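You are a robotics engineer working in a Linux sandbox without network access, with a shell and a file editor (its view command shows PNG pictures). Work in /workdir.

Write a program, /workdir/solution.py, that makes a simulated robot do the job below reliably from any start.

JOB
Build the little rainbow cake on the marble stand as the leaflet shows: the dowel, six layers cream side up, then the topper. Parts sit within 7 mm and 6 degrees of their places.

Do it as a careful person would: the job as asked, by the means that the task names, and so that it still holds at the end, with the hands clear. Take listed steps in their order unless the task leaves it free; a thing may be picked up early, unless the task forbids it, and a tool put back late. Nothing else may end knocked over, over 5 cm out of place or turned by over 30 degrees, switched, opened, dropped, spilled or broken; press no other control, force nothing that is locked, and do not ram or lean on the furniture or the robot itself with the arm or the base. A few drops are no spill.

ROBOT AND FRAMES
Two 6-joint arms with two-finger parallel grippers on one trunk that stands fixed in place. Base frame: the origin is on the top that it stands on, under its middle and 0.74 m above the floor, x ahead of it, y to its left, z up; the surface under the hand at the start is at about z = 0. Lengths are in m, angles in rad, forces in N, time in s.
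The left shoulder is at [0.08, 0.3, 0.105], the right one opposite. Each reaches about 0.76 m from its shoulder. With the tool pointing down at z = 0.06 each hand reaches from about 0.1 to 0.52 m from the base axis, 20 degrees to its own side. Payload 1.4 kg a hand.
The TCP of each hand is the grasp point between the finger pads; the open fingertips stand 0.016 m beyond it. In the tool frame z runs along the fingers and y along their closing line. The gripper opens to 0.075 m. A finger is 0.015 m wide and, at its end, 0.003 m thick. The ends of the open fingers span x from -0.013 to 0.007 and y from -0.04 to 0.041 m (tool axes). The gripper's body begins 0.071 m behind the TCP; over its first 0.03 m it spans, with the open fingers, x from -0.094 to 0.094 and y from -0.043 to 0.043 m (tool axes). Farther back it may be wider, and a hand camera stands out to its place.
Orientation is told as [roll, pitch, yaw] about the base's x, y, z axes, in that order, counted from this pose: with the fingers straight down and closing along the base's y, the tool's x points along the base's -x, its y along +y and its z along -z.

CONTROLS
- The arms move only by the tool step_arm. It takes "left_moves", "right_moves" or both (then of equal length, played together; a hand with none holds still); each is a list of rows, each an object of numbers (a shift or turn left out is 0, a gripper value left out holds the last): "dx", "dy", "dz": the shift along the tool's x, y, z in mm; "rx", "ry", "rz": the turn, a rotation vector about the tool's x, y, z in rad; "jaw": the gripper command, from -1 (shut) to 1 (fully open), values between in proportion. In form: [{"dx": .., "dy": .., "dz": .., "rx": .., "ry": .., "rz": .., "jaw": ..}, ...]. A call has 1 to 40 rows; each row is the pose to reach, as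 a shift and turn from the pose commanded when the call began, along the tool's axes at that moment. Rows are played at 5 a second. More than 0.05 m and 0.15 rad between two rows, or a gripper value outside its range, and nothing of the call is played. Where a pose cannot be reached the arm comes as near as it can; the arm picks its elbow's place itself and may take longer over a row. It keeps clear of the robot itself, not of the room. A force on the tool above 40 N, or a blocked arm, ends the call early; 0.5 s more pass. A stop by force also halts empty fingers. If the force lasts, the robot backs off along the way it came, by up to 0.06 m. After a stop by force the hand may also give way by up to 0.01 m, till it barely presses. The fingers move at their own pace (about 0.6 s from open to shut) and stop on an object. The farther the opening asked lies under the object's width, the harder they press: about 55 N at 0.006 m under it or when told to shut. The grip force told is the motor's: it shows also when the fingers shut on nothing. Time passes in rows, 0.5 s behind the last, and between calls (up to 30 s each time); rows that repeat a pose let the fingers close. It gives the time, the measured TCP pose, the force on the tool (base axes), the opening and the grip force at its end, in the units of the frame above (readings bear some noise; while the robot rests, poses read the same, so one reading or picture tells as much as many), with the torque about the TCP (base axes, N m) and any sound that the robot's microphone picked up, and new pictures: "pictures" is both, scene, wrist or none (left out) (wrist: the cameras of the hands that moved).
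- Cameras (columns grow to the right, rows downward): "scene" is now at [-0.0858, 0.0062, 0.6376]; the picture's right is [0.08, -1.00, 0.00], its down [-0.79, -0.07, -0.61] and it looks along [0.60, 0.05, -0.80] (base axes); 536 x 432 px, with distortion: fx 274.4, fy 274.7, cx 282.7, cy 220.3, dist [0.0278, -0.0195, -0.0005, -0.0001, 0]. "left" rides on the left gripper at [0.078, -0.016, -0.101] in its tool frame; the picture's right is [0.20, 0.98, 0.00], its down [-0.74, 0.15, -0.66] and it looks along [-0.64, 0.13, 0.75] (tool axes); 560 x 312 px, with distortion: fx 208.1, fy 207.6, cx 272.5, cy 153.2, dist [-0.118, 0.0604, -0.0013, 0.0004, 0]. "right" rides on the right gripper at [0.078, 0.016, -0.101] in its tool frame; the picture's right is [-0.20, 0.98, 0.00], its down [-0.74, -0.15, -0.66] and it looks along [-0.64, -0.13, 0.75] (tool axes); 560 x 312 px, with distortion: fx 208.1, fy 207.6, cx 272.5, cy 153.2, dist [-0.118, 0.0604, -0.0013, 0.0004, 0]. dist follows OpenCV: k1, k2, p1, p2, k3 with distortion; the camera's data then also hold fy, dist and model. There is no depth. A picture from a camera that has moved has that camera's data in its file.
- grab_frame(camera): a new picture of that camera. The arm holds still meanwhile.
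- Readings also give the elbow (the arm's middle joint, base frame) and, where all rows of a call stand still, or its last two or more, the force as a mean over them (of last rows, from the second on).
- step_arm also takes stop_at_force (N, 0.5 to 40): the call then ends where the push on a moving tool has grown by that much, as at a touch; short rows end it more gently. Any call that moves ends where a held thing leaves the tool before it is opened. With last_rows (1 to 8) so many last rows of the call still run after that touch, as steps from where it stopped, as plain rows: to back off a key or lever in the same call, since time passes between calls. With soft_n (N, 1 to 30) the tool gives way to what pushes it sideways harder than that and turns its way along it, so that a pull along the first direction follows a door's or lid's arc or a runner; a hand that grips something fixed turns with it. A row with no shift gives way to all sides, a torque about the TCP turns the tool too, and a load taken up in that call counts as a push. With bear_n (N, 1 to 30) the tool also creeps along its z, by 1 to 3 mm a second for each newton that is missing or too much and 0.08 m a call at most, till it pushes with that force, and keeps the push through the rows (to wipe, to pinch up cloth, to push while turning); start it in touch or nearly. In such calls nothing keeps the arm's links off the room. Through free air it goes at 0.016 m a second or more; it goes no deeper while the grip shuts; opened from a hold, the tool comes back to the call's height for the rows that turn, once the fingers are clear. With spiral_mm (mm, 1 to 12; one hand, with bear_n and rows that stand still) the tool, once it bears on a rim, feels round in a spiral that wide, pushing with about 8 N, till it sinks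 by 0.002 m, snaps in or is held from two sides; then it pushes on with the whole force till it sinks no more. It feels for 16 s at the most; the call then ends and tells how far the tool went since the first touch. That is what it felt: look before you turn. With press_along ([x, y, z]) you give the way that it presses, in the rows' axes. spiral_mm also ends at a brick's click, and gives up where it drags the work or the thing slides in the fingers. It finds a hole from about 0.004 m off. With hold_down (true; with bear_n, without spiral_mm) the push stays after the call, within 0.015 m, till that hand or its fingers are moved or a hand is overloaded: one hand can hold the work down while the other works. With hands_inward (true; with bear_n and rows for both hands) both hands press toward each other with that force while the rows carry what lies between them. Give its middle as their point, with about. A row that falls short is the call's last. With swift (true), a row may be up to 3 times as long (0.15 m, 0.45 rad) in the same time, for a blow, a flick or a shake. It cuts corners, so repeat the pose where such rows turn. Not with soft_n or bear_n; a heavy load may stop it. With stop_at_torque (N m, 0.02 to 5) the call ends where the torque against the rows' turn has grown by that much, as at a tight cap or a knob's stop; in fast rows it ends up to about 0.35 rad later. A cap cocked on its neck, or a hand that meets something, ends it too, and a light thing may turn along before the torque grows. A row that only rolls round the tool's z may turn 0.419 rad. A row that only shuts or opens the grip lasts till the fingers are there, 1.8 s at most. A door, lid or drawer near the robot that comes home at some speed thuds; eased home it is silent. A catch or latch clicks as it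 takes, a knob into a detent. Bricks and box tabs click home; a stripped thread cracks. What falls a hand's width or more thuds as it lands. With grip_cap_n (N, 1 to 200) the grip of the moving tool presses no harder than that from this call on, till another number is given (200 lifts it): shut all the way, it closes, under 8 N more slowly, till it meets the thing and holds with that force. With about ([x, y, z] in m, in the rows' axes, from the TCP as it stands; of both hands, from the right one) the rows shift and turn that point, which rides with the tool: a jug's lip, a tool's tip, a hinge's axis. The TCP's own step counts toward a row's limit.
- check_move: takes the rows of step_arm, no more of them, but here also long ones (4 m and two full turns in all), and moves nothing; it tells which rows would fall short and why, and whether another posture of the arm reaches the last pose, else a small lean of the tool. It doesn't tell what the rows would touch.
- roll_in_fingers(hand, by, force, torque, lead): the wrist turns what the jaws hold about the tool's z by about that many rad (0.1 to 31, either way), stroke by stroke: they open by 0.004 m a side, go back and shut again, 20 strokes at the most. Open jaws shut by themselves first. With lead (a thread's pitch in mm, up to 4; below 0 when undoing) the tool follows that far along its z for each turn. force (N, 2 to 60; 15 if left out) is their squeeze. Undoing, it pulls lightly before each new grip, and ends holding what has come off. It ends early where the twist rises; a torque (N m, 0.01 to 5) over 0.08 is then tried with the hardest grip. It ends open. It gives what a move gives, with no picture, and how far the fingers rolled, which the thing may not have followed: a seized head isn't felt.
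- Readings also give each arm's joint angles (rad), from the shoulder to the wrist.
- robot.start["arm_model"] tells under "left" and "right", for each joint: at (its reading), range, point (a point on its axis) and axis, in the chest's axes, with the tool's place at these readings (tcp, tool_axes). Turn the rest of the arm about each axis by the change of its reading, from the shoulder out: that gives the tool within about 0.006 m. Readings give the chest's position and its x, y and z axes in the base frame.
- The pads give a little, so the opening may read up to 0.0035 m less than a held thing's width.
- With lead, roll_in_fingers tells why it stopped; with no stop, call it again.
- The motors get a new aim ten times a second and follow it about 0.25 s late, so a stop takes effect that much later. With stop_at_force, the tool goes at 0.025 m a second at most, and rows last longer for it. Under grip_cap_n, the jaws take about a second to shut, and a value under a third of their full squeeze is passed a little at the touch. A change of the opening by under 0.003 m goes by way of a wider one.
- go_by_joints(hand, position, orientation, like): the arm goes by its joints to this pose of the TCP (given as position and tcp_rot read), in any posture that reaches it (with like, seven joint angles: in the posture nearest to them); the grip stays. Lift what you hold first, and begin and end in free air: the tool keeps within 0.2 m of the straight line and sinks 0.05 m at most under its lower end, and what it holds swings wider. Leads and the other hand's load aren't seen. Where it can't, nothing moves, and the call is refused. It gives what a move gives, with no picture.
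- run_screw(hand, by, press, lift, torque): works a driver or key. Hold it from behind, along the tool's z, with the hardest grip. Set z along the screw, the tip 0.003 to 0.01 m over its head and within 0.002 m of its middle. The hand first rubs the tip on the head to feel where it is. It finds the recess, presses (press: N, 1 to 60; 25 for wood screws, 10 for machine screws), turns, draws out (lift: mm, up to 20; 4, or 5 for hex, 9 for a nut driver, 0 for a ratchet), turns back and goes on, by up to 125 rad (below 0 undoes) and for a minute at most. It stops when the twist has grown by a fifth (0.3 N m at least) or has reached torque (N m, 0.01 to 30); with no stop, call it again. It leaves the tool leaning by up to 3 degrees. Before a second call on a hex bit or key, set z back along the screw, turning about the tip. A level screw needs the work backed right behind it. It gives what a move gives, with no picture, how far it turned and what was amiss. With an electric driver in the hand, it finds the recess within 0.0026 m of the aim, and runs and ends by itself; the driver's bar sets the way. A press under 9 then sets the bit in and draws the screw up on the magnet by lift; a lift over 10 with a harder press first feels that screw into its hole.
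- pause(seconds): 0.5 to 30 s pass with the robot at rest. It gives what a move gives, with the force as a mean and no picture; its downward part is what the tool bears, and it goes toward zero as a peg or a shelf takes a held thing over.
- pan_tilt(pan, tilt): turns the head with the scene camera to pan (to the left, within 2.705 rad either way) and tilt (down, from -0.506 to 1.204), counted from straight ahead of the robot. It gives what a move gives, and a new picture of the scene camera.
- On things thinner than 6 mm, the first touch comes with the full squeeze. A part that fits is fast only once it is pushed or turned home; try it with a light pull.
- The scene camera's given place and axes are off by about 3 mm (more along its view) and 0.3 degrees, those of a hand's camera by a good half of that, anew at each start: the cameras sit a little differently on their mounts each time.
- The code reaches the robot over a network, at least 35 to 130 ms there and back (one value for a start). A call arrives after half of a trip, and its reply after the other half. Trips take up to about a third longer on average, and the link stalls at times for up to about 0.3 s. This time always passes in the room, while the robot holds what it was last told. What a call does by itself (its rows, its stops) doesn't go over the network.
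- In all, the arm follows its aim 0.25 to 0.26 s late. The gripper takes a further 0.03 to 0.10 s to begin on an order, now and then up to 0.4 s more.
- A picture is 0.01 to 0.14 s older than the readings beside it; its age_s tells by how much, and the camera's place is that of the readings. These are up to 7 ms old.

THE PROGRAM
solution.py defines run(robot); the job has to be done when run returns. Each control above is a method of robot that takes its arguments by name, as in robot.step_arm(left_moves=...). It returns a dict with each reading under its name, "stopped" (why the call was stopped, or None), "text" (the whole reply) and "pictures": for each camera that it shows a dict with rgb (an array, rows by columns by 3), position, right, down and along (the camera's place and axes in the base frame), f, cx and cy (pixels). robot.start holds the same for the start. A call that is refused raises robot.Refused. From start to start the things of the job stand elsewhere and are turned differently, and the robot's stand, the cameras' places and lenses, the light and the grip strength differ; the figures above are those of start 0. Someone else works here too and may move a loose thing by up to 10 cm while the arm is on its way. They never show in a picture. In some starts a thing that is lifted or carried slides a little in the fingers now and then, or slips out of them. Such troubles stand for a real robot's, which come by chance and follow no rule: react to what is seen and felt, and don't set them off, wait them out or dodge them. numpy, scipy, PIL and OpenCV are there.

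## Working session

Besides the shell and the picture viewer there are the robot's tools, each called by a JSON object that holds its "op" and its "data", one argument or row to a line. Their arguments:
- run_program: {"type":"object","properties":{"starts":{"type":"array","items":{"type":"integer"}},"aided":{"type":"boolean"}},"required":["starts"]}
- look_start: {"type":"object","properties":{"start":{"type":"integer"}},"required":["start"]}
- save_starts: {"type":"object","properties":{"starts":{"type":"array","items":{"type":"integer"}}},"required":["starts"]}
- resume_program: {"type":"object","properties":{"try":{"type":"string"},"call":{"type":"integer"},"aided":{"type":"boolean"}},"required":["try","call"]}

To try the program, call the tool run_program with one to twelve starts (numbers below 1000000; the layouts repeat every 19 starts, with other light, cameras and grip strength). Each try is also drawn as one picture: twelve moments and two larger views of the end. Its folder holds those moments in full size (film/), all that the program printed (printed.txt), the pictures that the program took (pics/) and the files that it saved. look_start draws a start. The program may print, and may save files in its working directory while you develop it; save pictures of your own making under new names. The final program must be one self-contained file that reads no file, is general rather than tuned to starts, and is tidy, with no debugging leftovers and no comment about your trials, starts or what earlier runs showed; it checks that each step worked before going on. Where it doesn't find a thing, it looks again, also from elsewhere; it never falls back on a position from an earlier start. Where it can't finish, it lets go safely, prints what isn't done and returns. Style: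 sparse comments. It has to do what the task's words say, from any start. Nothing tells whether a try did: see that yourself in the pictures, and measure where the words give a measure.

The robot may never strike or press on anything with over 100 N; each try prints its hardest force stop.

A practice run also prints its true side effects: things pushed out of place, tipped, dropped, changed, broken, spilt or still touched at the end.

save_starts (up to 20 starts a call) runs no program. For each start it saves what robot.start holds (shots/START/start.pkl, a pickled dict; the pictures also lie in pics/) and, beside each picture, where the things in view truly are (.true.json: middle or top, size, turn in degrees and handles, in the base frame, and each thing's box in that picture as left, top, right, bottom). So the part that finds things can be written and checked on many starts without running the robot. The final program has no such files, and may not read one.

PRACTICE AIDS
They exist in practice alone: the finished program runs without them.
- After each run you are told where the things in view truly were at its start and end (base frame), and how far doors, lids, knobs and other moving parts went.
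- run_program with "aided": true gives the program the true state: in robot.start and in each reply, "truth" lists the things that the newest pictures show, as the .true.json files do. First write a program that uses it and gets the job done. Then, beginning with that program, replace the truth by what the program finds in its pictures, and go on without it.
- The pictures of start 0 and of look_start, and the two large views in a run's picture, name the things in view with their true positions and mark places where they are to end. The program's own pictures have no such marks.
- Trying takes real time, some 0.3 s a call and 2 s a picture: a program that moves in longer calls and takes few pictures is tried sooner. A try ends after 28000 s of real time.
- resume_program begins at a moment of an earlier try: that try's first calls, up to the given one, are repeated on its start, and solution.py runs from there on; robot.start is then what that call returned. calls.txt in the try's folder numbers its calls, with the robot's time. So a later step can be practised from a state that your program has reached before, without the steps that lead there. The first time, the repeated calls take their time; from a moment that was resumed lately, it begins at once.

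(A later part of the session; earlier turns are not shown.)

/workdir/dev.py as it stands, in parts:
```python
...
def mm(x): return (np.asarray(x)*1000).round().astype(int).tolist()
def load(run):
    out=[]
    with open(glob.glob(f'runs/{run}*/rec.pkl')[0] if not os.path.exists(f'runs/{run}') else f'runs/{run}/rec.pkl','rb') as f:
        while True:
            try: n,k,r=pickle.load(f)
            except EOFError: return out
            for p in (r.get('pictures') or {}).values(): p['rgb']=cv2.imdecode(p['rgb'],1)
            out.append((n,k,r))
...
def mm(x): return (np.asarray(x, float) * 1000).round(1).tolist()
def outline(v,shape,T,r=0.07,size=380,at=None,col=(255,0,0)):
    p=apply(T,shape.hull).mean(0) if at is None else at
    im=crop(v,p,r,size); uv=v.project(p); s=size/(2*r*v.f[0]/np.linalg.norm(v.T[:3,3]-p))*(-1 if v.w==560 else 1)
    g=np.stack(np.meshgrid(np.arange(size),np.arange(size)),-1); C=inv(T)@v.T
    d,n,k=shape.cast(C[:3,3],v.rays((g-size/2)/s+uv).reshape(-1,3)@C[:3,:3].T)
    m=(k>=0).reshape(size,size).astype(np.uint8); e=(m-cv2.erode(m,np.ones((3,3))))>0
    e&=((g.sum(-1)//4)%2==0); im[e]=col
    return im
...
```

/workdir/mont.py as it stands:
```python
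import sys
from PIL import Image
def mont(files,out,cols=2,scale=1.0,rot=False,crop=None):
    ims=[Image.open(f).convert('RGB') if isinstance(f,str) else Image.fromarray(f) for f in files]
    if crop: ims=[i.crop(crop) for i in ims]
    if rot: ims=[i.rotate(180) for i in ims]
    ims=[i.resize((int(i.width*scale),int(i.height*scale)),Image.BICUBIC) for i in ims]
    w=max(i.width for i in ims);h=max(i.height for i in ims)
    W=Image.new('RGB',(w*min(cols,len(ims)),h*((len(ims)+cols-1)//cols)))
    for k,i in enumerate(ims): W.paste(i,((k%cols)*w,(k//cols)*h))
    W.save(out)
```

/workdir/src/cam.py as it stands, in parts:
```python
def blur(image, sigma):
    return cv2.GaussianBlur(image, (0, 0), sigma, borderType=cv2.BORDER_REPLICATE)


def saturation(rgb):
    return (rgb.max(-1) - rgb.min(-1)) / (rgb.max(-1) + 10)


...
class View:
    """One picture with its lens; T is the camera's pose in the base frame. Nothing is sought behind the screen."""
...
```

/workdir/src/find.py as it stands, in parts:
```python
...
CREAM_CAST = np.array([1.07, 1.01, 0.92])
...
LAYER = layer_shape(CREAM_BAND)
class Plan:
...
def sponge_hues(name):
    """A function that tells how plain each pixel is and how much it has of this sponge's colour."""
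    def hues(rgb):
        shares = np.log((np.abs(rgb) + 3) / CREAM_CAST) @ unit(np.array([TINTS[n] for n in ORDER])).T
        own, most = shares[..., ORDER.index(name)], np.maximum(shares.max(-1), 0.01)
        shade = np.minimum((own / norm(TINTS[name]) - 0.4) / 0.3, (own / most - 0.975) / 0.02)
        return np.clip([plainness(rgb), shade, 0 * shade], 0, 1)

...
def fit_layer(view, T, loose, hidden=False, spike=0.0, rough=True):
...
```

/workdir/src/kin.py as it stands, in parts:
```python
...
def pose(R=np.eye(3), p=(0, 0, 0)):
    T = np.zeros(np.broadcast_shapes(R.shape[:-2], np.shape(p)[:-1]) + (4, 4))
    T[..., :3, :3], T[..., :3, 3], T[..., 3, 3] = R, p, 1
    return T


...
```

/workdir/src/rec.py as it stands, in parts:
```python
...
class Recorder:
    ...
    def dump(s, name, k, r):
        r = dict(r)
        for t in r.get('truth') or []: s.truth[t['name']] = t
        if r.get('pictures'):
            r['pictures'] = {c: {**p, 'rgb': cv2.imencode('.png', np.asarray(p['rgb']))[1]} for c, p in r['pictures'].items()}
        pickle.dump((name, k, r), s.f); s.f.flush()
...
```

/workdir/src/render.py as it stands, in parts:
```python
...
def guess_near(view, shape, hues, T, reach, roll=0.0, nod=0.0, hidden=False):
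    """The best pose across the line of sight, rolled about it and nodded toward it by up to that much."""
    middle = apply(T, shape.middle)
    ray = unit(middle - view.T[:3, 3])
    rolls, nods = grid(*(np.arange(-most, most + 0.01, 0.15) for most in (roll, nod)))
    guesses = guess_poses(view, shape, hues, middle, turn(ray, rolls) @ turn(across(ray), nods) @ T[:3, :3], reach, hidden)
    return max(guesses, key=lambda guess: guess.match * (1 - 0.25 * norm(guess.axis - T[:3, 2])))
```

```bash
cd /workdir && sed -n 1,135p src/find.py
```

```text
ORDER = ["purple", "blue", "green", "yellow", "orange", "red"]
# Logarithms of a sponge's colour over that of its cream, less their mean.
TINTS = {"purple": (0.03, -0.36, 0.33), "blue": (-0.40, -0.08, 0.48), "green": (-0.18, 0.39, -0.21),
         "yellow": (0.38, 0.27, -0.65), "orange": (0.58, 0.05, -0.63), "red": (0.63, -0.27, -0.36),
         "pink": (0.14, -0.16, 0.02), "brown": (0.24, 0.0, -0.24)}
CREAM_CAST = np.array([1.07, 1.01, 0.92])

BOARD = 0.008
BOARD_HALF, REST_HALF = np.array([0.37, 0.16, BOARD / 2]), np.array([0.06, 0.025, 0.019])
LAYER_R, LAYER_H, SPONGE_H, HOLE_R, BEADS, BEAD_RING = 0.028, 0.016, 0.0125, 0.006, 15, 0.0225
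STAND_R, STAND_TOP, SOCKET = 0.075, 0.042, 0.0235
DOWEL_R, DOWEL_L, BORE_R = 0.005, 0.119, 0.0027
POLE = DOWEL_L - SOCKET
REST_TOP = 0.038
LEAFLET_W, LEAFLET_H, LEAFLET_SLOPE = 0.42, 0.265, 0.5

SPONGE = Lathe([(HOLE_R, 0), (LAYER_R, 0), (LAYER_R, SPONGE_H), (HOLE_R, SPONGE_H), (HOLE_R, 0), (0, 0)],
               [0, 0, 0, 2, 3])
CREAM_BAND = Lathe([(0.027, SPONGE_H), (0.026, 0.0147), (BEAD_RING, 0.0157), (0.019, 0.0147), (0.018, SPONGE_H)],
                   [1] * 4)
CREAM = Balls(ring(BEAD_RING, 0.0128, BEADS), 0.0051, 0.0035, 1)


def pole(height):
    return Lathe([(DOWEL_R, 0), (DOWEL_R, height), (BORE_R, height), (0, height)], [4, 4, 5])


def layer_shape(cream, spike=0.0):
    return Shape([SPONGE, cream] + [pole(spike)] * (spike > 0), [(LAYER_R, 0), (LAYER_R, LAYER_H), (DOWEL_R, spike)],
                 LAYER_H / 2 * UP, ((1, 4), (0, 2), (), ()))


LAYER = layer_shape(CREAM_BAND)


class Plan:
    """A picture laid out flat on a level plane over the table."""
    CELL = 0.0025

    def __init__(self, view, z, hidden=False):
        x, y = np.meshgrid(np.arange(0, 0.74, self.CELL), np.arange(-0.62, 0.66, self.CELL), indexing="ij")
        self.points = np.stack([x, y, np.full_like(x, z)], -1)
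        self.rgb = blur(sample(view, self.points), 0.8)
        self.seen = view.inside(view.project(self.points)) & (sample(view, self.points, (view.robot | hidden) * 1.0) < 0.5)
        if view.screen:
            self.seen &= ~view.screen.hides(view.T[:3, 3], self.points)

    def at(self, image, offsets):
        return np.stack([np.roll(image, -np.round(o[:2] / self.CELL).astype(int), (0, 1)) for o in np.array(offsets)])

    def peaks(self, score, floor):
        i, j = np.nonzero((score == ndimage.maximum_filter(score, 15)) & (score > floor) & self.seen)
        return [(self.points[i[k], j[k]], score[i[k], j[k]]) for k in np.argsort(-score[i, j])]


def layer_spots(view):
    """Pale rings round coloured middles; a tilted layer's ring looks narrower."""
    plan = Plan(view, BOARD + SPONGE_H)
    pale, plain = np.log(plan.rgb.min(-1) + 20), -2 * saturation(plan.rgb)
    inner, *outer = (np.array([plan.at(x, ring(r, 0, 12)) for x in (pale, plain)]) for r in (0.0095, 0.0175, 0.022))
    step = (np.array(outer) - inner).min(1).max(0)
    return [p for p, _ in plan.peaks(blur(np.sort(step, 0)[1:5].mean(0), 1), 0.06)[:16]]


def colour_name(colours):
    """Which layer has these colours of side, cream and top; None if no layer has."""
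    if not {0, 1, 2} <= set(colours) or saturation(colours[1]) > 0.42:
        return None
    shade = np.log(np.maximum(colours[0], 4) / np.maximum(colours[1], 4))
    tint = shade - shade.mean()
    name = max(TINTS, key=lambda n: unit(TINTS[n]) @ tint)
    if name in ("orange", "brown"):
        name = "brown" if shade.max() < -0.65 else "orange"
    if shade.mean() < 0 and unit(TINTS[name]) @ unit(tint) > 0.94 and norm(tint) > 0.55 * norm(TINTS[name]):
        return name


def sponge_hues(name):
    """A function that tells how plain each pixel is and how much it has of this sponge's colour."""
    def hues(rgb):
        shares = np.log((np.abs(rgb) + 3) / CREAM_CAST) @ unit(np.array([TINTS[n] for n in ORDER])).T
        own, most = shares[..., ORDER.index(name)], np.maximum(shares.max(-1), 0.01)
        shade = np.minimum((own / norm(TINTS[name]) - 0.4) / 0.3, (own / most - 0.975) / 0.02)
        return np.clip([plainness(rgb), shade, 0 * shade], 0, 1)

    return hues


def fit_layer(view, T, loose, hidden=False, spike=0.0, rough=True):
    radius = LAYER_R * view.f[0] / norm(T[:3, 3] - view.T[:3, 3]) * rough
    found = fit(view, layer_shape(CREAM_BAND, spike), T, (3, 2) if radius > 30 else (2, 1) if radius > 18 else (1,), loose, hidden)
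    if found.match > 0.4:
        beads = sample(view, apply(found.T, ring(0.0215, 0.015, 120))).min(-1)
        spin = turn(UP, -np.angle(np.fft.rfft(beads)[BEADS]) / BEADS)
        found = fit(view, layer_shape(CREAM, spike), found.T @ pose(spin), (1,), loose, hidden)
    return found


def find_layers(view, room, loose=(0.03, 0.2)):
    """The layers that lie cream side up, by name."""
    layers = {}
    for p in layer_spots(view):
        found = fit_layer(view, pose(p=room.landing(view, p, SPONGE_H) - SPONGE_H * UP), loose)
        shown = found.axis[2] > 0.85 and sample(view, apply(found.T, LAYER.hull), view.robot * 1.0).mean() < 0.6
        name = shown and colour_name(found.colours)
        if name and found.match > 0.75:
            layers[name] = best_of([found, layers.get(name)])
    return layers


def find_stand(view, room):
    """The middle of the stand's top: pale and plain, with a round edge."""
    plan = Plan(view, STAND_TOP)
    grey = np.log(plan.rgb.mean(-1) + 10)
    warm = np.log((plan.rgb[..., 0] + 10) / (plan.rgb[..., 2] + 10))
    pale = (saturation(plan.rgb) < 0.25) & (plan.rgb.min(-1) > 90)
    inner, outer = ring(STAND_R - 0.004, 0, 36), ring(STAND_R + 0.004, 0, 36)
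    edge = plan.at(grey, inner) - plan.at(grey, outer) + np.abs(plan.at(warm, inner) - plan.at(warm, outer))
    edge = np.where(plan.at(pale, inner), np.tanh(edge / 0.12), -0.5) * plan.at(plan.seen, outer)
    found = plan.peaks(edge.mean(0) * (room.off_board(plan.points) < 0), 0.62)
    return found and Fit(pose(p=found[0][0]), found[0][1])


def woodiness(rgb):
    red, green, blue = np.moveaxis(np.log(rgb + 10), -1, 0)
    return np.clip((red - blue - 0.22) / 0.15, 0, 1) * (np.abs(green - 0.55 * red - 0.45 * blue) < 0.12)


def rectangle(x, y):
    corners = [(x, y, 0), (-x, y, 0), (-x, -y, 0), (x, -y, 0)]
    return np.vstack([np.linspace(corners[i - 1], corners[i], n)[1:-1] for i, n in enumerate((6, 12, 6, 12))])
```

```bash
cd /workdir && cat > t129.py <<'E'
from dev import *
def pic(run,n):
    f=glob.glob(f'runs/{run}/pics/{n:03d}_*.png')[0]; p=json.load(open(f[:-3]+'json')); p['rgb']=cv2.imread(f)[...,::-1]; return View(p)
if __name__=='__main__':
  ims=[]
  for n,name in [(117,'green'),(120,'green'),(128,'green'),(136,'green'),(219,'green'),(249,'green'),(263,'green'),(286,'green'),(301,'green'),(324,'green'),(344,'green'),(414,'red'),(417,'red')]:
    v=pic('046_start198',n); T=pose(p=[0.396,-0.051,0.143]); hues=sponge_hues(name)
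    guess=guess_near(v,LAYER,hues,T,0.034,0,0,False)
    s=f'{n} guess {guess.match:.0f} {mm(guess.p)}'
    for rough in (False,True):
        f=fit_layer(v,guess.T,(0.0015,0.003),False,0,rough)
        s+=f' | m {f.match:.2f} col {f.colours.get(0,np.zeros(3)).round()} hue {hues(f.colours.get(0,CREAM_CAST))[1]:.2f} {mm(f.p)} ax {mm(f.axis)}'
    print(s); ims.append(outline(v,LAYER,f.T,0.06,300))
  mont(ims,'v/a.png',5,1)
E
python3 t129.py; sed -n 60,254p src/render.py
```

```text
117 guess 28 [392.5, -49.1, 143.0] | m 0.74 col [63. 80. 40.] hue 1.00 [391.1, -49.3, 141.1] ax [-19.5, 11.2, 999.7] | m 0.74 col [63. 80. 40.] hue 1.00 [391.1, -49.3, 141.1] ax [-19.3, 11.5, 999.7]
120 guess 20 [393.9, -54.8, 119.4] | m 0.72 col [60. 76. 39.] hue 1.00 [394.4, -49.5, 119.3] ax [-9.3, 3.5, 1000.0] | m 0.72 col [60. 76. 39.] hue 1.00 [394.4, -49.6, 119.4] ax [-8.8, 3.1, 1000.0]
128 guess 23 [392.4, -53.5, 121.4] | m 0.72 col [60. 76. 39.] hue 1.00 [393.8, -49.6, 120.8] ax [-7.1, 5.5, 1000.0] | m 0.72 col [60. 76. 39.] hue 1.00 [393.9, -49.4, 120.7] ax [-7.5, 5.7, 1000.0]
136 guess 8 [392.0, -54.1, 117.4] | m 0.71 col [59. 75. 38.] hue 1.00 [394.1, -47.9, 116.4] ax [-6.0, 8.0, 999.9] | m 0.72 col [59. 75. 38.] hue 1.00 [394.1, -48.0, 116.5] ax [-5.7, 7.9, 1000.0]
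219 guess 5 [390.4, -48.7, 139.1] | m 0.75 col [64. 81. 41.] hue 1.00 [391.0, -45.5, 137.3] ax [-21.6, 15.0, 999.7] | m 0.74 col [64. 81. 41.] hue 1.00 [390.9, -45.7, 137.4] ax [-20.2, 14.3, 999.7]
249 guess 15 [390.4, -48.8, 139.1] | m 0.72 col [64. 83. 42.] hue 1.00 [392.0, -45.5, 137.7] ax [-25.0, 17.9, 999.5] | m 0.73 col [64. 83. 42.] hue 1.00 [392.0, -45.5, 137.7] ax [-24.9, 18.0, 999.5]
263 guess 13 [388.6, -47.8, 139.1] | m 0.70 col [65. 84. 42.] hue 1.00 [390.3, -43.6, 136.2] ax [-23.6, 16.5, 999.6] | m 0.70 col [65. 83. 42.] hue 1.00 [390.2, -43.9, 136.2] ax [-22.6, 16.4, 999.6]
286 guess 21 [389.4, -46.4, 146.9] | m 0.77 col [64. 80. 41.] hue 1.00 [389.2, -47.4, 145.8] ax [-21.9, 18.6, 999.6] | m 0.76 col [64. 81. 41.] hue 1.00 [389.2, -47.3, 145.8] ax [-20.6, 19.0, 999.6]
301 guess 2 [388.6, -47.8, 139.1] | m 0.74 col [64. 80. 41.] hue 1.00 [390.9, -43.8, 137.9] ax [-23.4, 16.7, 999.6] | m 0.75 col [64. 80. 41.] hue 1.00 [390.8, -44.0, 138.0] ax [-23.5, 17.1, 999.6]
324 guess 34 [389.2, -46.8, 145.0] | m 0.75 col [65. 84. 42.] hue 1.00 [389.8, -45.7, 143.3] ax [-24.0, 17.0, 999.6] | m 0.76 col [65. 84. 42.] hue 1.00 [389.8, -45.7, 143.2] ax [-23.1, 17.3, 999.6]
344 guess 160 [392.3, -53.5, 123.4] | m 0.84 col [57. 92. 42.] hue 1.00 [392.7, -51.9, 123.2] ax [-26.5, 1.4, 999.6] | m 0.84 col [57. 92. 42.] hue 1.00 [392.5, -52.4, 123.4] ax [-28.0, 0.5, 999.6]
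414 guess 187 [393.3, -45.5, 146.8] | m 0.79 col [125.  42.  32.] hue 1.00 [392.6, -48.4, 147.8] ax [-20.4, 27.9, 999.4] | m 0.79 col [125.  42.  32.] hue 1.00 [392.6, -48.3, 147.8] ax [-20.2, 27.5, 999.4]
417 guess 2 [392.8, -45.9, 144.9] | m 0.72 col [106.  42.  32.] hue 1.00 [398.4, -42.2, 142.6] ax [-14.2, 25.4, 999.6] | m 0.72 col [106.  42.  32.] hue 1.00 [398.3, -42.3, 142.6] ax [-13.8, 25.0, 999.6]
    def __init__(self, parts, rings, middle=None, groups=None):
        self.parts, self.middle, self.groups = parts, middle, groups
        self.hull = np.vstack([ring(r, z, 16) for r, z in rings])

    def cast(self, o, d):
        depth, normal, paint = np.full(len(d), np.inf), np.zeros((len(d), 3)), np.full(len(d), -1)
        for part in self.parts:
            for i, t, n, k in part.hits(o, d):
                front = t < depth[i]
                i = i[front]
                depth[i], normal[i], paint[i] = t[front], n[front], k
        return depth, normal, paint


def spread(values, known):
    """Fill the unknown pixels from the nearest known ones."""
    known = known.astype(np.float32)[..., None]
    both = np.concatenate([values * known, known], -1).astype(np.float32)
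    both = blur(both, 1.2) + 1e-2 * blur(both, 3.0) + 1e-6 * both.mean((0, 1)) + 1e-12
    return both[..., :-1] / both[..., -1:]


class Patch:
    """The part of a picture round a thing, compared with a drawing of its shape."""

    def __init__(self, view, shape, T, stride, hidden):
        self.view, self.shape, self.stride = view, shape, stride
        local = apply(inv(view.T) @ T, shape.hull)
        uv = view.pixels(local)
        self.low = np.maximum(np.floor(uv.min(0) - 7 * stride), 0).astype(int)
        high = np.minimum(uv.max(0) + 8 * stride, [view.w, view.h])
        self.size = w, h = tuple(int(n) for n in (high - self.low) // stride)
        self.usable = min(w, h) > 8 and local[:, 2].min() > 0.01
        if not self.usable:
            return
        window = np.s_[self.low[1]:self.low[1] + h * stride, self.low[0]:self.low[0] + w * stride]
        self.rgb = blur(self.shrink(view.rgb[window]), 0.6)
        self.free = self.shrink((view.robot | hidden)[window].astype(np.float32)) < 0.3
        n = 3 if w * h < 3000 else 2
        grid = np.stack(np.meshgrid(np.arange(w * n), np.arange(h * n)), -1)
        grid = grid + np.random.default_rng(0).random(grid.shape)
        self.rays = view.rays(grid * stride / n - 0.5 + self.low)

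    def shrink(self, image):
        return cv2.resize(image, self.size, interpolation=cv2.INTER_AREA)

    def compare(self, T):
        """Normal equations for a shift and turn of T, the share of contrast explained, the colours."""
        view, fine = self.view, self.rays.shape[:2]
        C = inv(T) @ view.T
        depth, normal, paint = self.shape.cast(C[:3, 3], self.rays.reshape(-1, 3) @ C[:3, :3].T)
        hit = paint >= 0
        cover = self.shrink(hit.reshape(fine).astype(np.float32))
        alpha = blur(cover, 1.0)
        use = self.free & (blur(cover, 1.4) > 0.03)
        if (use & (cover > 0.5)).sum() < 12:
            return None
        back = spread(self.rgb, self.free & (alpha < 0.02)) * (1 - alpha[..., None])
        light = np.c_[np.ones(len(hit)), normal].astype(np.float32).reshape(fine + (4,))
        paints = np.flatnonzero(np.bincount(paint[hit]))
        masks = [(paint == k).reshape(fine + (1,)) for k in paints]
        basis = np.concatenate([blur(self.shrink(light * m), 1.0) for m in masks], -1)
        A, y = basis[use].astype(float), (self.rgb - back)[use]
        ridge = np.diag(np.tile([1e-2, 0.3, 0.3, 0.3], len(paints)))
        weight = np.ones(len(A))
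        for _ in range(2):
            tint = np.linalg.solve((A.T * weight) @ A + ridge, (A.T * weight) @ y)
            error = np.linalg.norm(y - A @ tint, axis=1)
            weight = 1 / (1 + (error / (3 * np.median(error) + 8)) ** 2)
        drawn = (basis @ tint.astype(np.float32) + back).astype(np.float32)
        gv, gu = (g[use] for g in np.gradient(drawn, axis=(0, 1)))
        far = self.shrink(np.where(hit, depth, 0).reshape(fine).astype(np.float32))
        far = blur(far, 1.4)[use] / blur(cover, 1.4)[use]
        local = unit(self.shrink(self.rays)[use]) * far[:, None]
        lever = apply(view.T, local) - T[:3, 3]
        moves = np.stack([np.broadcast_to(e, lever.shape) for e in np.eye(3)] + [np.cross(e, lever) for e in np.eye(3)])
        flow = (view.pixels(local + 1e-5 * moves @ view.T[:3, :3]) - view.pixels(local)) / (1e-5 * self.stride)
        J = -(flow[..., :1] * gu + flow[..., 1:] * gv)
        J = np.concatenate([J, cv2.Laplacian(drawn, -1)[use][None]])
        J = J - A @ (np.linalg.solve((A.T * weight) @ A + ridge, A.T * weight) @ J)
        miss = y - A @ tint
        noise = 8 * ((weight * error ** 2).sum() / (3 * weight.sum()) + 1)
        Jw = (J * weight[:, None]).reshape(7, -1) / noise
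        H, g = Jw @ J.reshape(7, -1).T, Jw @ miss.ravel()
        H[6, 6] += 10
        H, g = H[:6, :6] - np.outer(H[:6, 6], H[6, :6]) / H[6, 6], g[:6] - H[:6, 6] * g[6] / H[6, 6]
        sv, su = (s[use] for s in np.gradient(self.rgb, axis=(0, 1)))
        match = (su * gu + sv * gv).sum() / np.sqrt((su ** 2 + sv ** 2).sum() * (gu ** 2 + gv ** 2).sum() + 1e-9)
        colours = {}
        for j, k in enumerate(paints):
            share = A[:, 4 * j]
            if share.sum() > 1:
                colours[k] = A[:, 4 * j:4 * j + 4].sum(0) @ tint[4 * j:4 * j + 4] / share.sum()
        return H, g, match, colours


class Fit:
    def __init__(self, T, match=0.0, colours=None):
        self.T, self.match, self.colours = T, match, colours or {}
        self.p, self.axis = T[:3, 3], T[:3, 2]


def best_of(fits, least=-np.inf):
    return max((found for found in fits if found and found.match > least), key=lambda found: found.match, default=None)


def fit(view, shape, T, strides, loose, hidden=False, locked=(0, 0, 0)):
    """Move a shape till its drawing matches the picture; loose says how far it may shift and turn, but not about locked."""
    first, result = T, Fit(T)
    prior = np.diag(np.r_[np.ones(3) / loose[0], np.ones(3) / loose[1]] ** 2)
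    prior[3:, 3:] += 1e6 * np.outer(locked, locked)
    for stride in strides:
        patch = Patch(view, shape, T, stride, hidden)
        for _ in range(7):
            terms = patch.usable and patch.compare(T)
            if not terms:
                break
            H, g, match, colours = terms
            gone = np.r_[T[:3, 3] - first[:3, 3], rotvec(T[:3, :3] @ first[:3, :3].T)]
            step = np.linalg.solve(H + prior, g - prior @ gone)
            after = apply(pose(rot(step[3:]) @ T[:3, :3], T[:3, 3] + step[:3]), shape.hull)
            moved = np.abs(view.project(after) - view.project(apply(T, shape.hull))).max() / stride
            step *= min(1.0, 3.0 / (moved + 1e-9))
            T = pose(rot(step[3:]) @ T[:3, :3], T[:3, 3] + step[:3])
            result = Fit(T, match, colours)
            if moved < (0.08 if stride == strides[-1] else 0.2):
                break
    return result


def edge_tensor(image, faint):
    """Strength and doubled direction of the edges, the strength levelled off above faint."""
    gv, gu = np.gradient(image, axis=(0, 1))
    uu, vv, uv = (blur((a * b).sum(-1), 0.5) for a, b in ((gu, gu), (gv, gv), (gu, gv)))
    return np.stack([uu + vv, uu - vv, 2 * uv]) / (uu + vv + faint ** 2)


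def seek(view, shape, T, reach, hidden=False, count=3):
    """Poses across the line of sight, best first, where the shape's edges lie on the picture's."""
    hull = apply(inv(view.T) @ T, shape.hull)
    middle, uv = hull.mean(0), view.pixels(hull)
    pad = int(1.2 * reach * view.f[0] / max(middle[2], 0.08)) + 1
    low = np.maximum(uv.min(0) - 4, -pad).astype(int)
    high = np.minimum(uv.max(0) + 5, [view.w + pad, view.h + pad]).astype(int)
    if min(high - low) < 9 or hull[:, 2].min() < 0.01:
        return []
    rays = view.rays(np.stack(np.meshgrid(*map(np.arange, low, high)), -1))
    C = inv(T) @ view.T
    _, normal, paint = shape.cast(C[:3, 3], rays.reshape(-1, 3) @ C[:3, :3].T)
    drawing = np.c_[0.3 * normal, paint[:, None] == np.unique(paint)].reshape(rays.shape[:2] + (-1,))
    drawn = edge_tensor(blur(drawing.astype(np.float32), 0.9), 0.15)[1:]
    free = ~(view.robot | hidden)
    shown = np.vstack([edge_tensor(np.log(blur(view.rgb, 0.6) + 25), 0.04)[1:] * free, [free]]).astype(np.float32)
    shown = np.pad(shown, ((0, 0), (2 * pad,) * 2, (2 * pad,) * 2))[:, low[1] + pad:high[1] + 3 * pad, low[0] + pad:high[0] + 3 * pad]
    score = sum(cv2.matchTemplate(a, b, cv2.TM_CCORR) for a, b in zip(shown, [*drawn, -0.25 * (drawn ** 2).sum(0)]))
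    peaks = np.argwhere(score == ndimage.maximum_filter(score, 7))
    peaks = peaks[np.argsort(-score[tuple(peaks.T)])[:count]]
    moved = view.rays(view.pixels(middle) + peaks[:, ::-1] - pad) * norm(middle) - middle
    return [Fit(shifted(T, view.T[:3, :3] @ d), match=score[tuple(peak)] / ((drawn ** 2).sum() + 1)) for d, peak in zip(moved, peaks)]


def guess_poses(view, shape, hues, middle, turns, reach, hidden):
    """Poses near a place, best first, whose outline and colours agree with the picture."""
    cell, half = 0.002, 19
    ray = middle - view.T[:3, 3]
    steps = np.arange(-half - reach // cell, half + reach // cell + 1) * cell
    plane = middle + along(across(ray), steps) + along(np.cross(unit(ray), across(ray)), steps)[:, None]
    pixel = norm(ray) / view.f[0] / cell
    rgb = sample(view, plane, blur(view.rgb, max(0.5 / pixel, 0.3)))
    free = (sample(view, plane, (view.robot | hidden) * 1.0) < 0.5) & view.inside(view.project(plane))
    shown = (np.vstack([hues(rgb), edge_tensor(np.log(rgb + 25), 0.06)[1:], [free]]) * free).astype(np.float32)
    inner = np.abs(steps) < (half + 0.5) * cell
    rays = unit(plane[inner][:, inner] - view.T[:3, 3])
    guesses = []
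    for R in turns:
        paint = shape.cast(shape.middle - ray @ R, rays.reshape(-1, 3) @ R)[2].reshape(rays.shape[:2])
        kinds = blur(np.stack([np.isin(paint, k) for k in shape.groups], -1).astype(np.float32), max(0.7 * pixel, 0.6))
        white, first, second, other = np.moveaxis(kinds, -1, 0)
        _, *edges = 0.8 * edge_tensor(kinds, 0.2)
        plain = 0.5 * (white - first - other)
        drawn = [plain, 2 * first - white, 2 * second - white, 2 * edges[0], 2 * edges[1],
                 -0.8 * np.maximum(plain, 0) - 0.7 * (first ** 2 + second ** 2) - edges[0] ** 2 - edges[1] ** 2]
        score = sum(cv2.matchTemplate(a, b.astype(np.float32), cv2.TM_CCORR) for a, b in zip(shown, drawn))
        i, j = np.unravel_index(score.argmax(), score.shape)
        guesses.append(Fit(pose(R, plane[i + half, j + half] - R @ shape.middle), match=score[i, j]))
    return sorted(guesses, key=lambda guess: -guess.match)


def guess_near(view, shape, hues, T, reach, roll=0.0, nod=0.0, hidden=False):
    """The best pose across the line of sight, rolled about it and nodded toward it by up to that much."""
    middle = apply(T, shape.middle)
    ray = unit(middle - view.T[:3, 3])
    rolls, nods = grid(*(np.arange(-most, most + 0.01, 0.15) for most in (roll, nod)))
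    guesses = guess_poses(view, shape, hues, middle, turn(ray, rolls) @ turn(across(ray), nods) @ T[:3, :3], reach, hidden)
    return max(guesses, key=lambda guess: guess.match * (1 - 0.25 * norm(guess.axis - T[:3, 2])))
```

View /workdir/v/a.png

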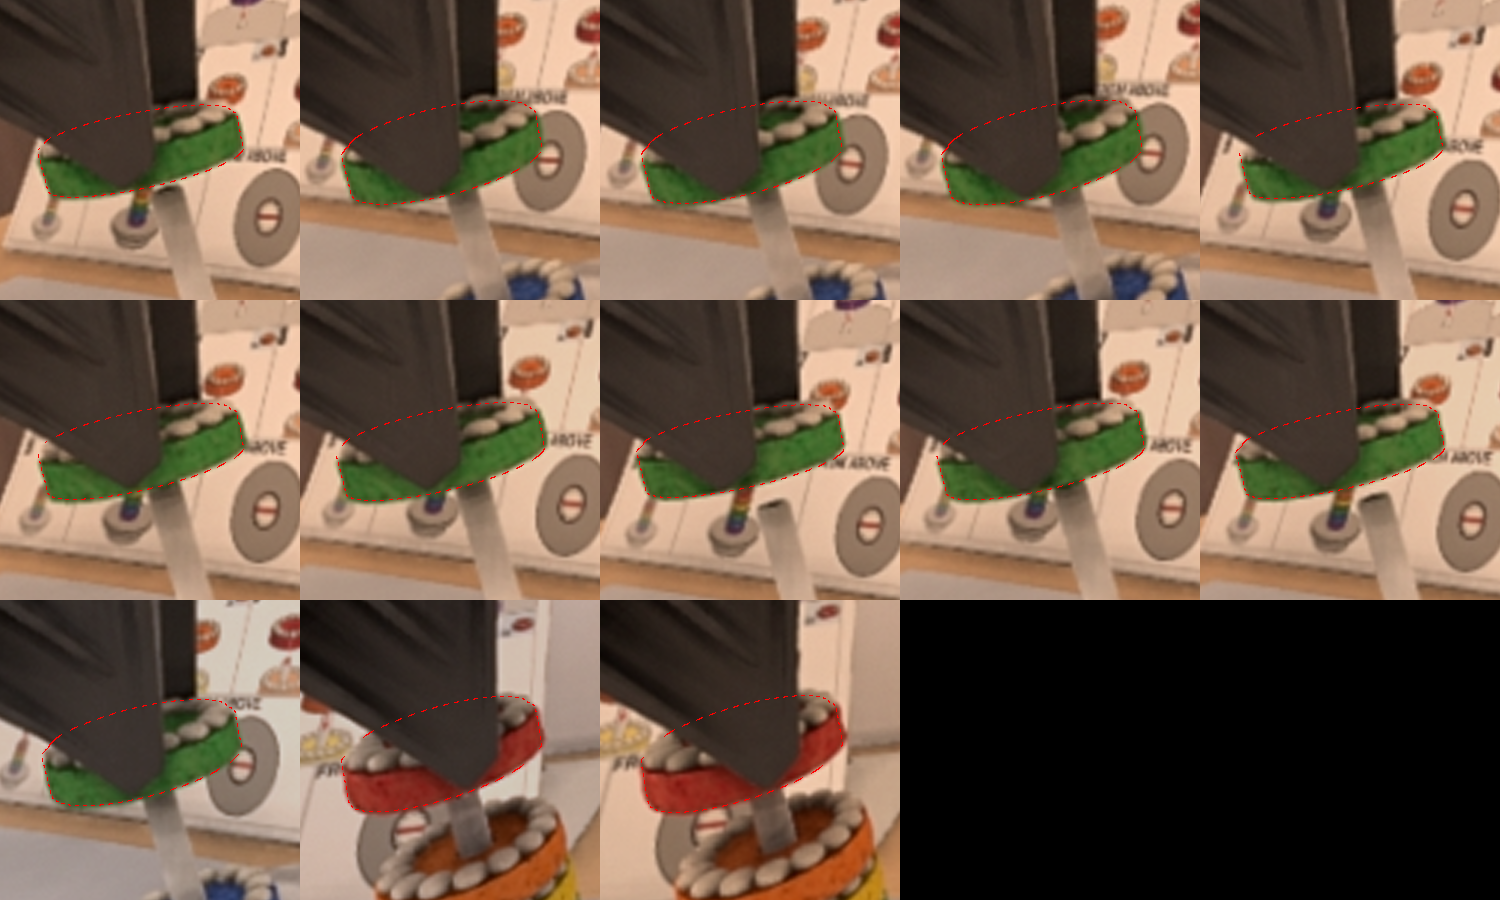

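```bash
cd /workdir && cat > t130.py <<'E'
from dev import *
D={}
for d in sorted(glob.glob('runs/046_*')+glob.glob('runs/037_*')+glob.glob('runs/036_*')+glob.glob('runs/038_*')):
    for cam in ('left','right','scene'):
        fs=sorted(glob.glob(f'{d}/pics/*_{cam}.png'))
        if not fs: continue
        D[d[5:],cam]=[(os.path.basename(f)[:3],blur(cv2.imread(f)[...,::-1].astype(np.float32),1.5)[::4,::4].astype(np.float16)) for f in fs]
pickle.dump(D,open('/tmp/casts.pkl','wb'))
rows=[]
for k,L in D.items():
    n,c=[],[]
    for _,some in L:
        some=some.astype(np.float32); white=np.percentile(some.min(-1),90)+1
        plain=some[(saturation(some)<0.22)&(some.min(-1)>0.6*white)]
        cast=np.median(np.vstack([plain/plain.mean(-1,keepdims=True),[[1.04,1,.96]]*500]),0)
        n.append(len(plain)); c.append(cast[0]-cast[2])
    n,c=np.array(n),np.array(c)
    rows.append((np.median(c) if (n<600).mean()<.3 else 1,f'{k} n first {n[0]} min {n.min()} share<600 {(n<600).mean():.2f} r-b first {c[0]:.2f} pct {np.percentile(c,[0,10,50,90,100]).round(2)}'))
rows.sort()
for r in rows[:6]+rows[-14:]: print(r[1])
print(len(rows))
E
python3 t130.py; grep -n "View(" src/*.py
```

```text
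('037_start147', 'scene') n first 7752 min 7259 share<600 0.00 r-b first -0.03 pct [-0.03 -0.03 -0.03 -0.02 -0.02]
('038_start162', 'left') n first 5715 min 4770 share<600 0.00 r-b first -0.00 pct [-0.06 -0.04 -0.02 -0.01 -0.  ]
('036_start138', 'right') n first 5344 min 3472 share<600 0.00 r-b first -0.03 pct [-0.08 -0.03 -0.01  0.    0.01]
('036_start139', 'right') n first 4332 min 3680 share<600 0.00 r-b first -0.03 pct [-0.05 -0.02 -0.01  0.    0.02]
('037_start148', 'right') n first 5340 min 3944 share<600 0.00 r-b first -0.01 pct [-0.06 -0.02 -0.    0.    0.  ]
('046_start200', 'left') n first 5615 min 4622 share<600 0.00 r-b first 0.02 pct [-0.05 -0.02  0.    0.02  0.02]
('036_start135', 'right') n first 4731 min 2817 share<600 0.00 r-b first 0.14 pct [0.1  0.14 0.16 0.16 0.18]
('036_start137', 'left') n first 5073 min 5011 share<600 0.00 r-b first 0.14 pct [0.12 0.12 0.16 0.17 0.18]
('038_start159', 'left') n first 5121 min 4557 share<600 0.00 r-b first 0.14 pct [0.12 0.14 0.17 0.18 0.2 ]
('036_start134', 'left') n first 5310 min 4496 share<600 0.00 r-b first 0.13 pct [0.11 0.12 0.17 0.18 0.2 ]
('038_start154', 'left') n first 5373 min 5289 share<600 0.00 r-b first 0.12 pct [0.12 0.12 0.18 0.19 0.19]
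('037_start144', 'scene') n first 6340 min 6340 share<600 0.00 r-b first 0.18 pct [0.18 0.18 0.18 0.19 0.19]
('046_start196', 'right') n first 4256 min 3279 share<600 0.00 r-b first 0.20 pct [0.14 0.18 0.19 0.2  0.21]
('036_start140', 'scene') n first 6982 min 6626 share<600 0.00 r-b first 0.19 pct [0.19 0.19 0.19 0.19 0.19]
('038_start163', 'right') n first 4811 min 2351 share<600 0.00 r-b first 0.20 pct [0.15 0.17 0.19 0.21 0.22]
('038_start154', 'right') n first 4575 min 2644 share<600 0.00 r-b first 0.18 pct [0.14 0.18 0.2  0.21 0.22]
('046_start192', 'scene') n first 5727 min 5727 share<600 0.00 r-b first 0.21 pct [0.21 0.21 0.21 0.21 0.21]
('046_start202', 'left') n first 3845 min 3845 share<600 0.00 r-b first 0.17 pct [0.15 0.16 0.22 0.23 0.23]
('036_start134', 'scene') n first 5566 min 5566 share<600 0.00 r-b first 0.22 pct [0.22 0.22 0.22 0.22 0.22]
('046_start198', 'right') n first 1317 min 12 share<600 0.69 r-b first 0.25 pct [0.08 0.08 0.08 0.26 0.26]
144
src/arm.py:48:        self.lens = View(picture)
src/arm.py:117:        view = View(picture)
src/arm.py:283:        return View(self.call("pan_tilt", pan=pan, tilt=0.95)["pictures"]["scene"])
```

```bash
cd /workdir && cat > t131.py <<'E'
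from dev import *
D=pickle.load(open('/tmp/casts.pkl','rb'))
def est(some,new):
    white=np.percentile(some.min(-1),90)+1
    pale=some[some.min(-1)>=0.6*white-1*new]
    lim=np.clip(np.percentile(saturation(pale),20)+0.04,0.22,0.34) if new else 0.22
    plain=pale[saturation(pale)<lim]
    c=np.median(np.vstack([plain/plain.mean(-1,keepdims=True),[[1.04,1,.96]]*500]),0)
    return c[0]-c[2],len(plain),lim
rows=[];N=0;ch=0
for k,L in D.items():
    o=np.array([est(s.astype(np.float32),0) for _,s in L]); n=np.array([est(s.astype(np.float32),1) for _,s in L])
    d=np.abs(o[:,0]-n[:,0]); N+=len(d); ch+=(d>0.005).sum()
    rows.append((d.max(),f'{k} maxchange {d.max():.3f} min n {o[:,1].min():.0f}->{n[:,1].min():.0f} lim max {n[:,2].max():.3f} new pct {np.percentile(n[:,0],[0,50,100]).round(2)}'))
rows.sort()
for r in rows[-8:]: print(r[1])
print(N,ch)
E
python3 t131.py
```

```text
('046_start192', 'left') maxchange 0.003 min n 5540->5554 lim max 0.220 new pct [0.03 0.08 0.1 ]
('036_start131', 'left') maxchange 0.003 min n 4817->4828 lim max 0.220 new pct [0.06 0.12 0.14]
('036_start134', 'left') maxchange 0.004 min n 4496->4522 lim max 0.220 new pct [0.11 0.17 0.2 ]
('038_start156', 'left') maxchange 0.004 min n 5169->5184 lim max 0.220 new pct [0.07 0.1  0.13]
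('046_start192', 'right') maxchange 0.004 min n 3261->3280 lim max 0.220 new pct [-0.01  0.03  0.05]
('036_start134', 'scene') maxchange 0.009 min n 5566->6745 lim max 0.227 new pct [0.22 0.22 0.23]
('038_start163', 'right') maxchange 0.025 min n 2351->3073 lim max 0.249 new pct [0.15 0.19 0.24]
('046_start198', 'right') maxchange 0.274 min n 12->2024 lim max 0.325 new pct [0.25 0.33 0.35]
4857 89
```

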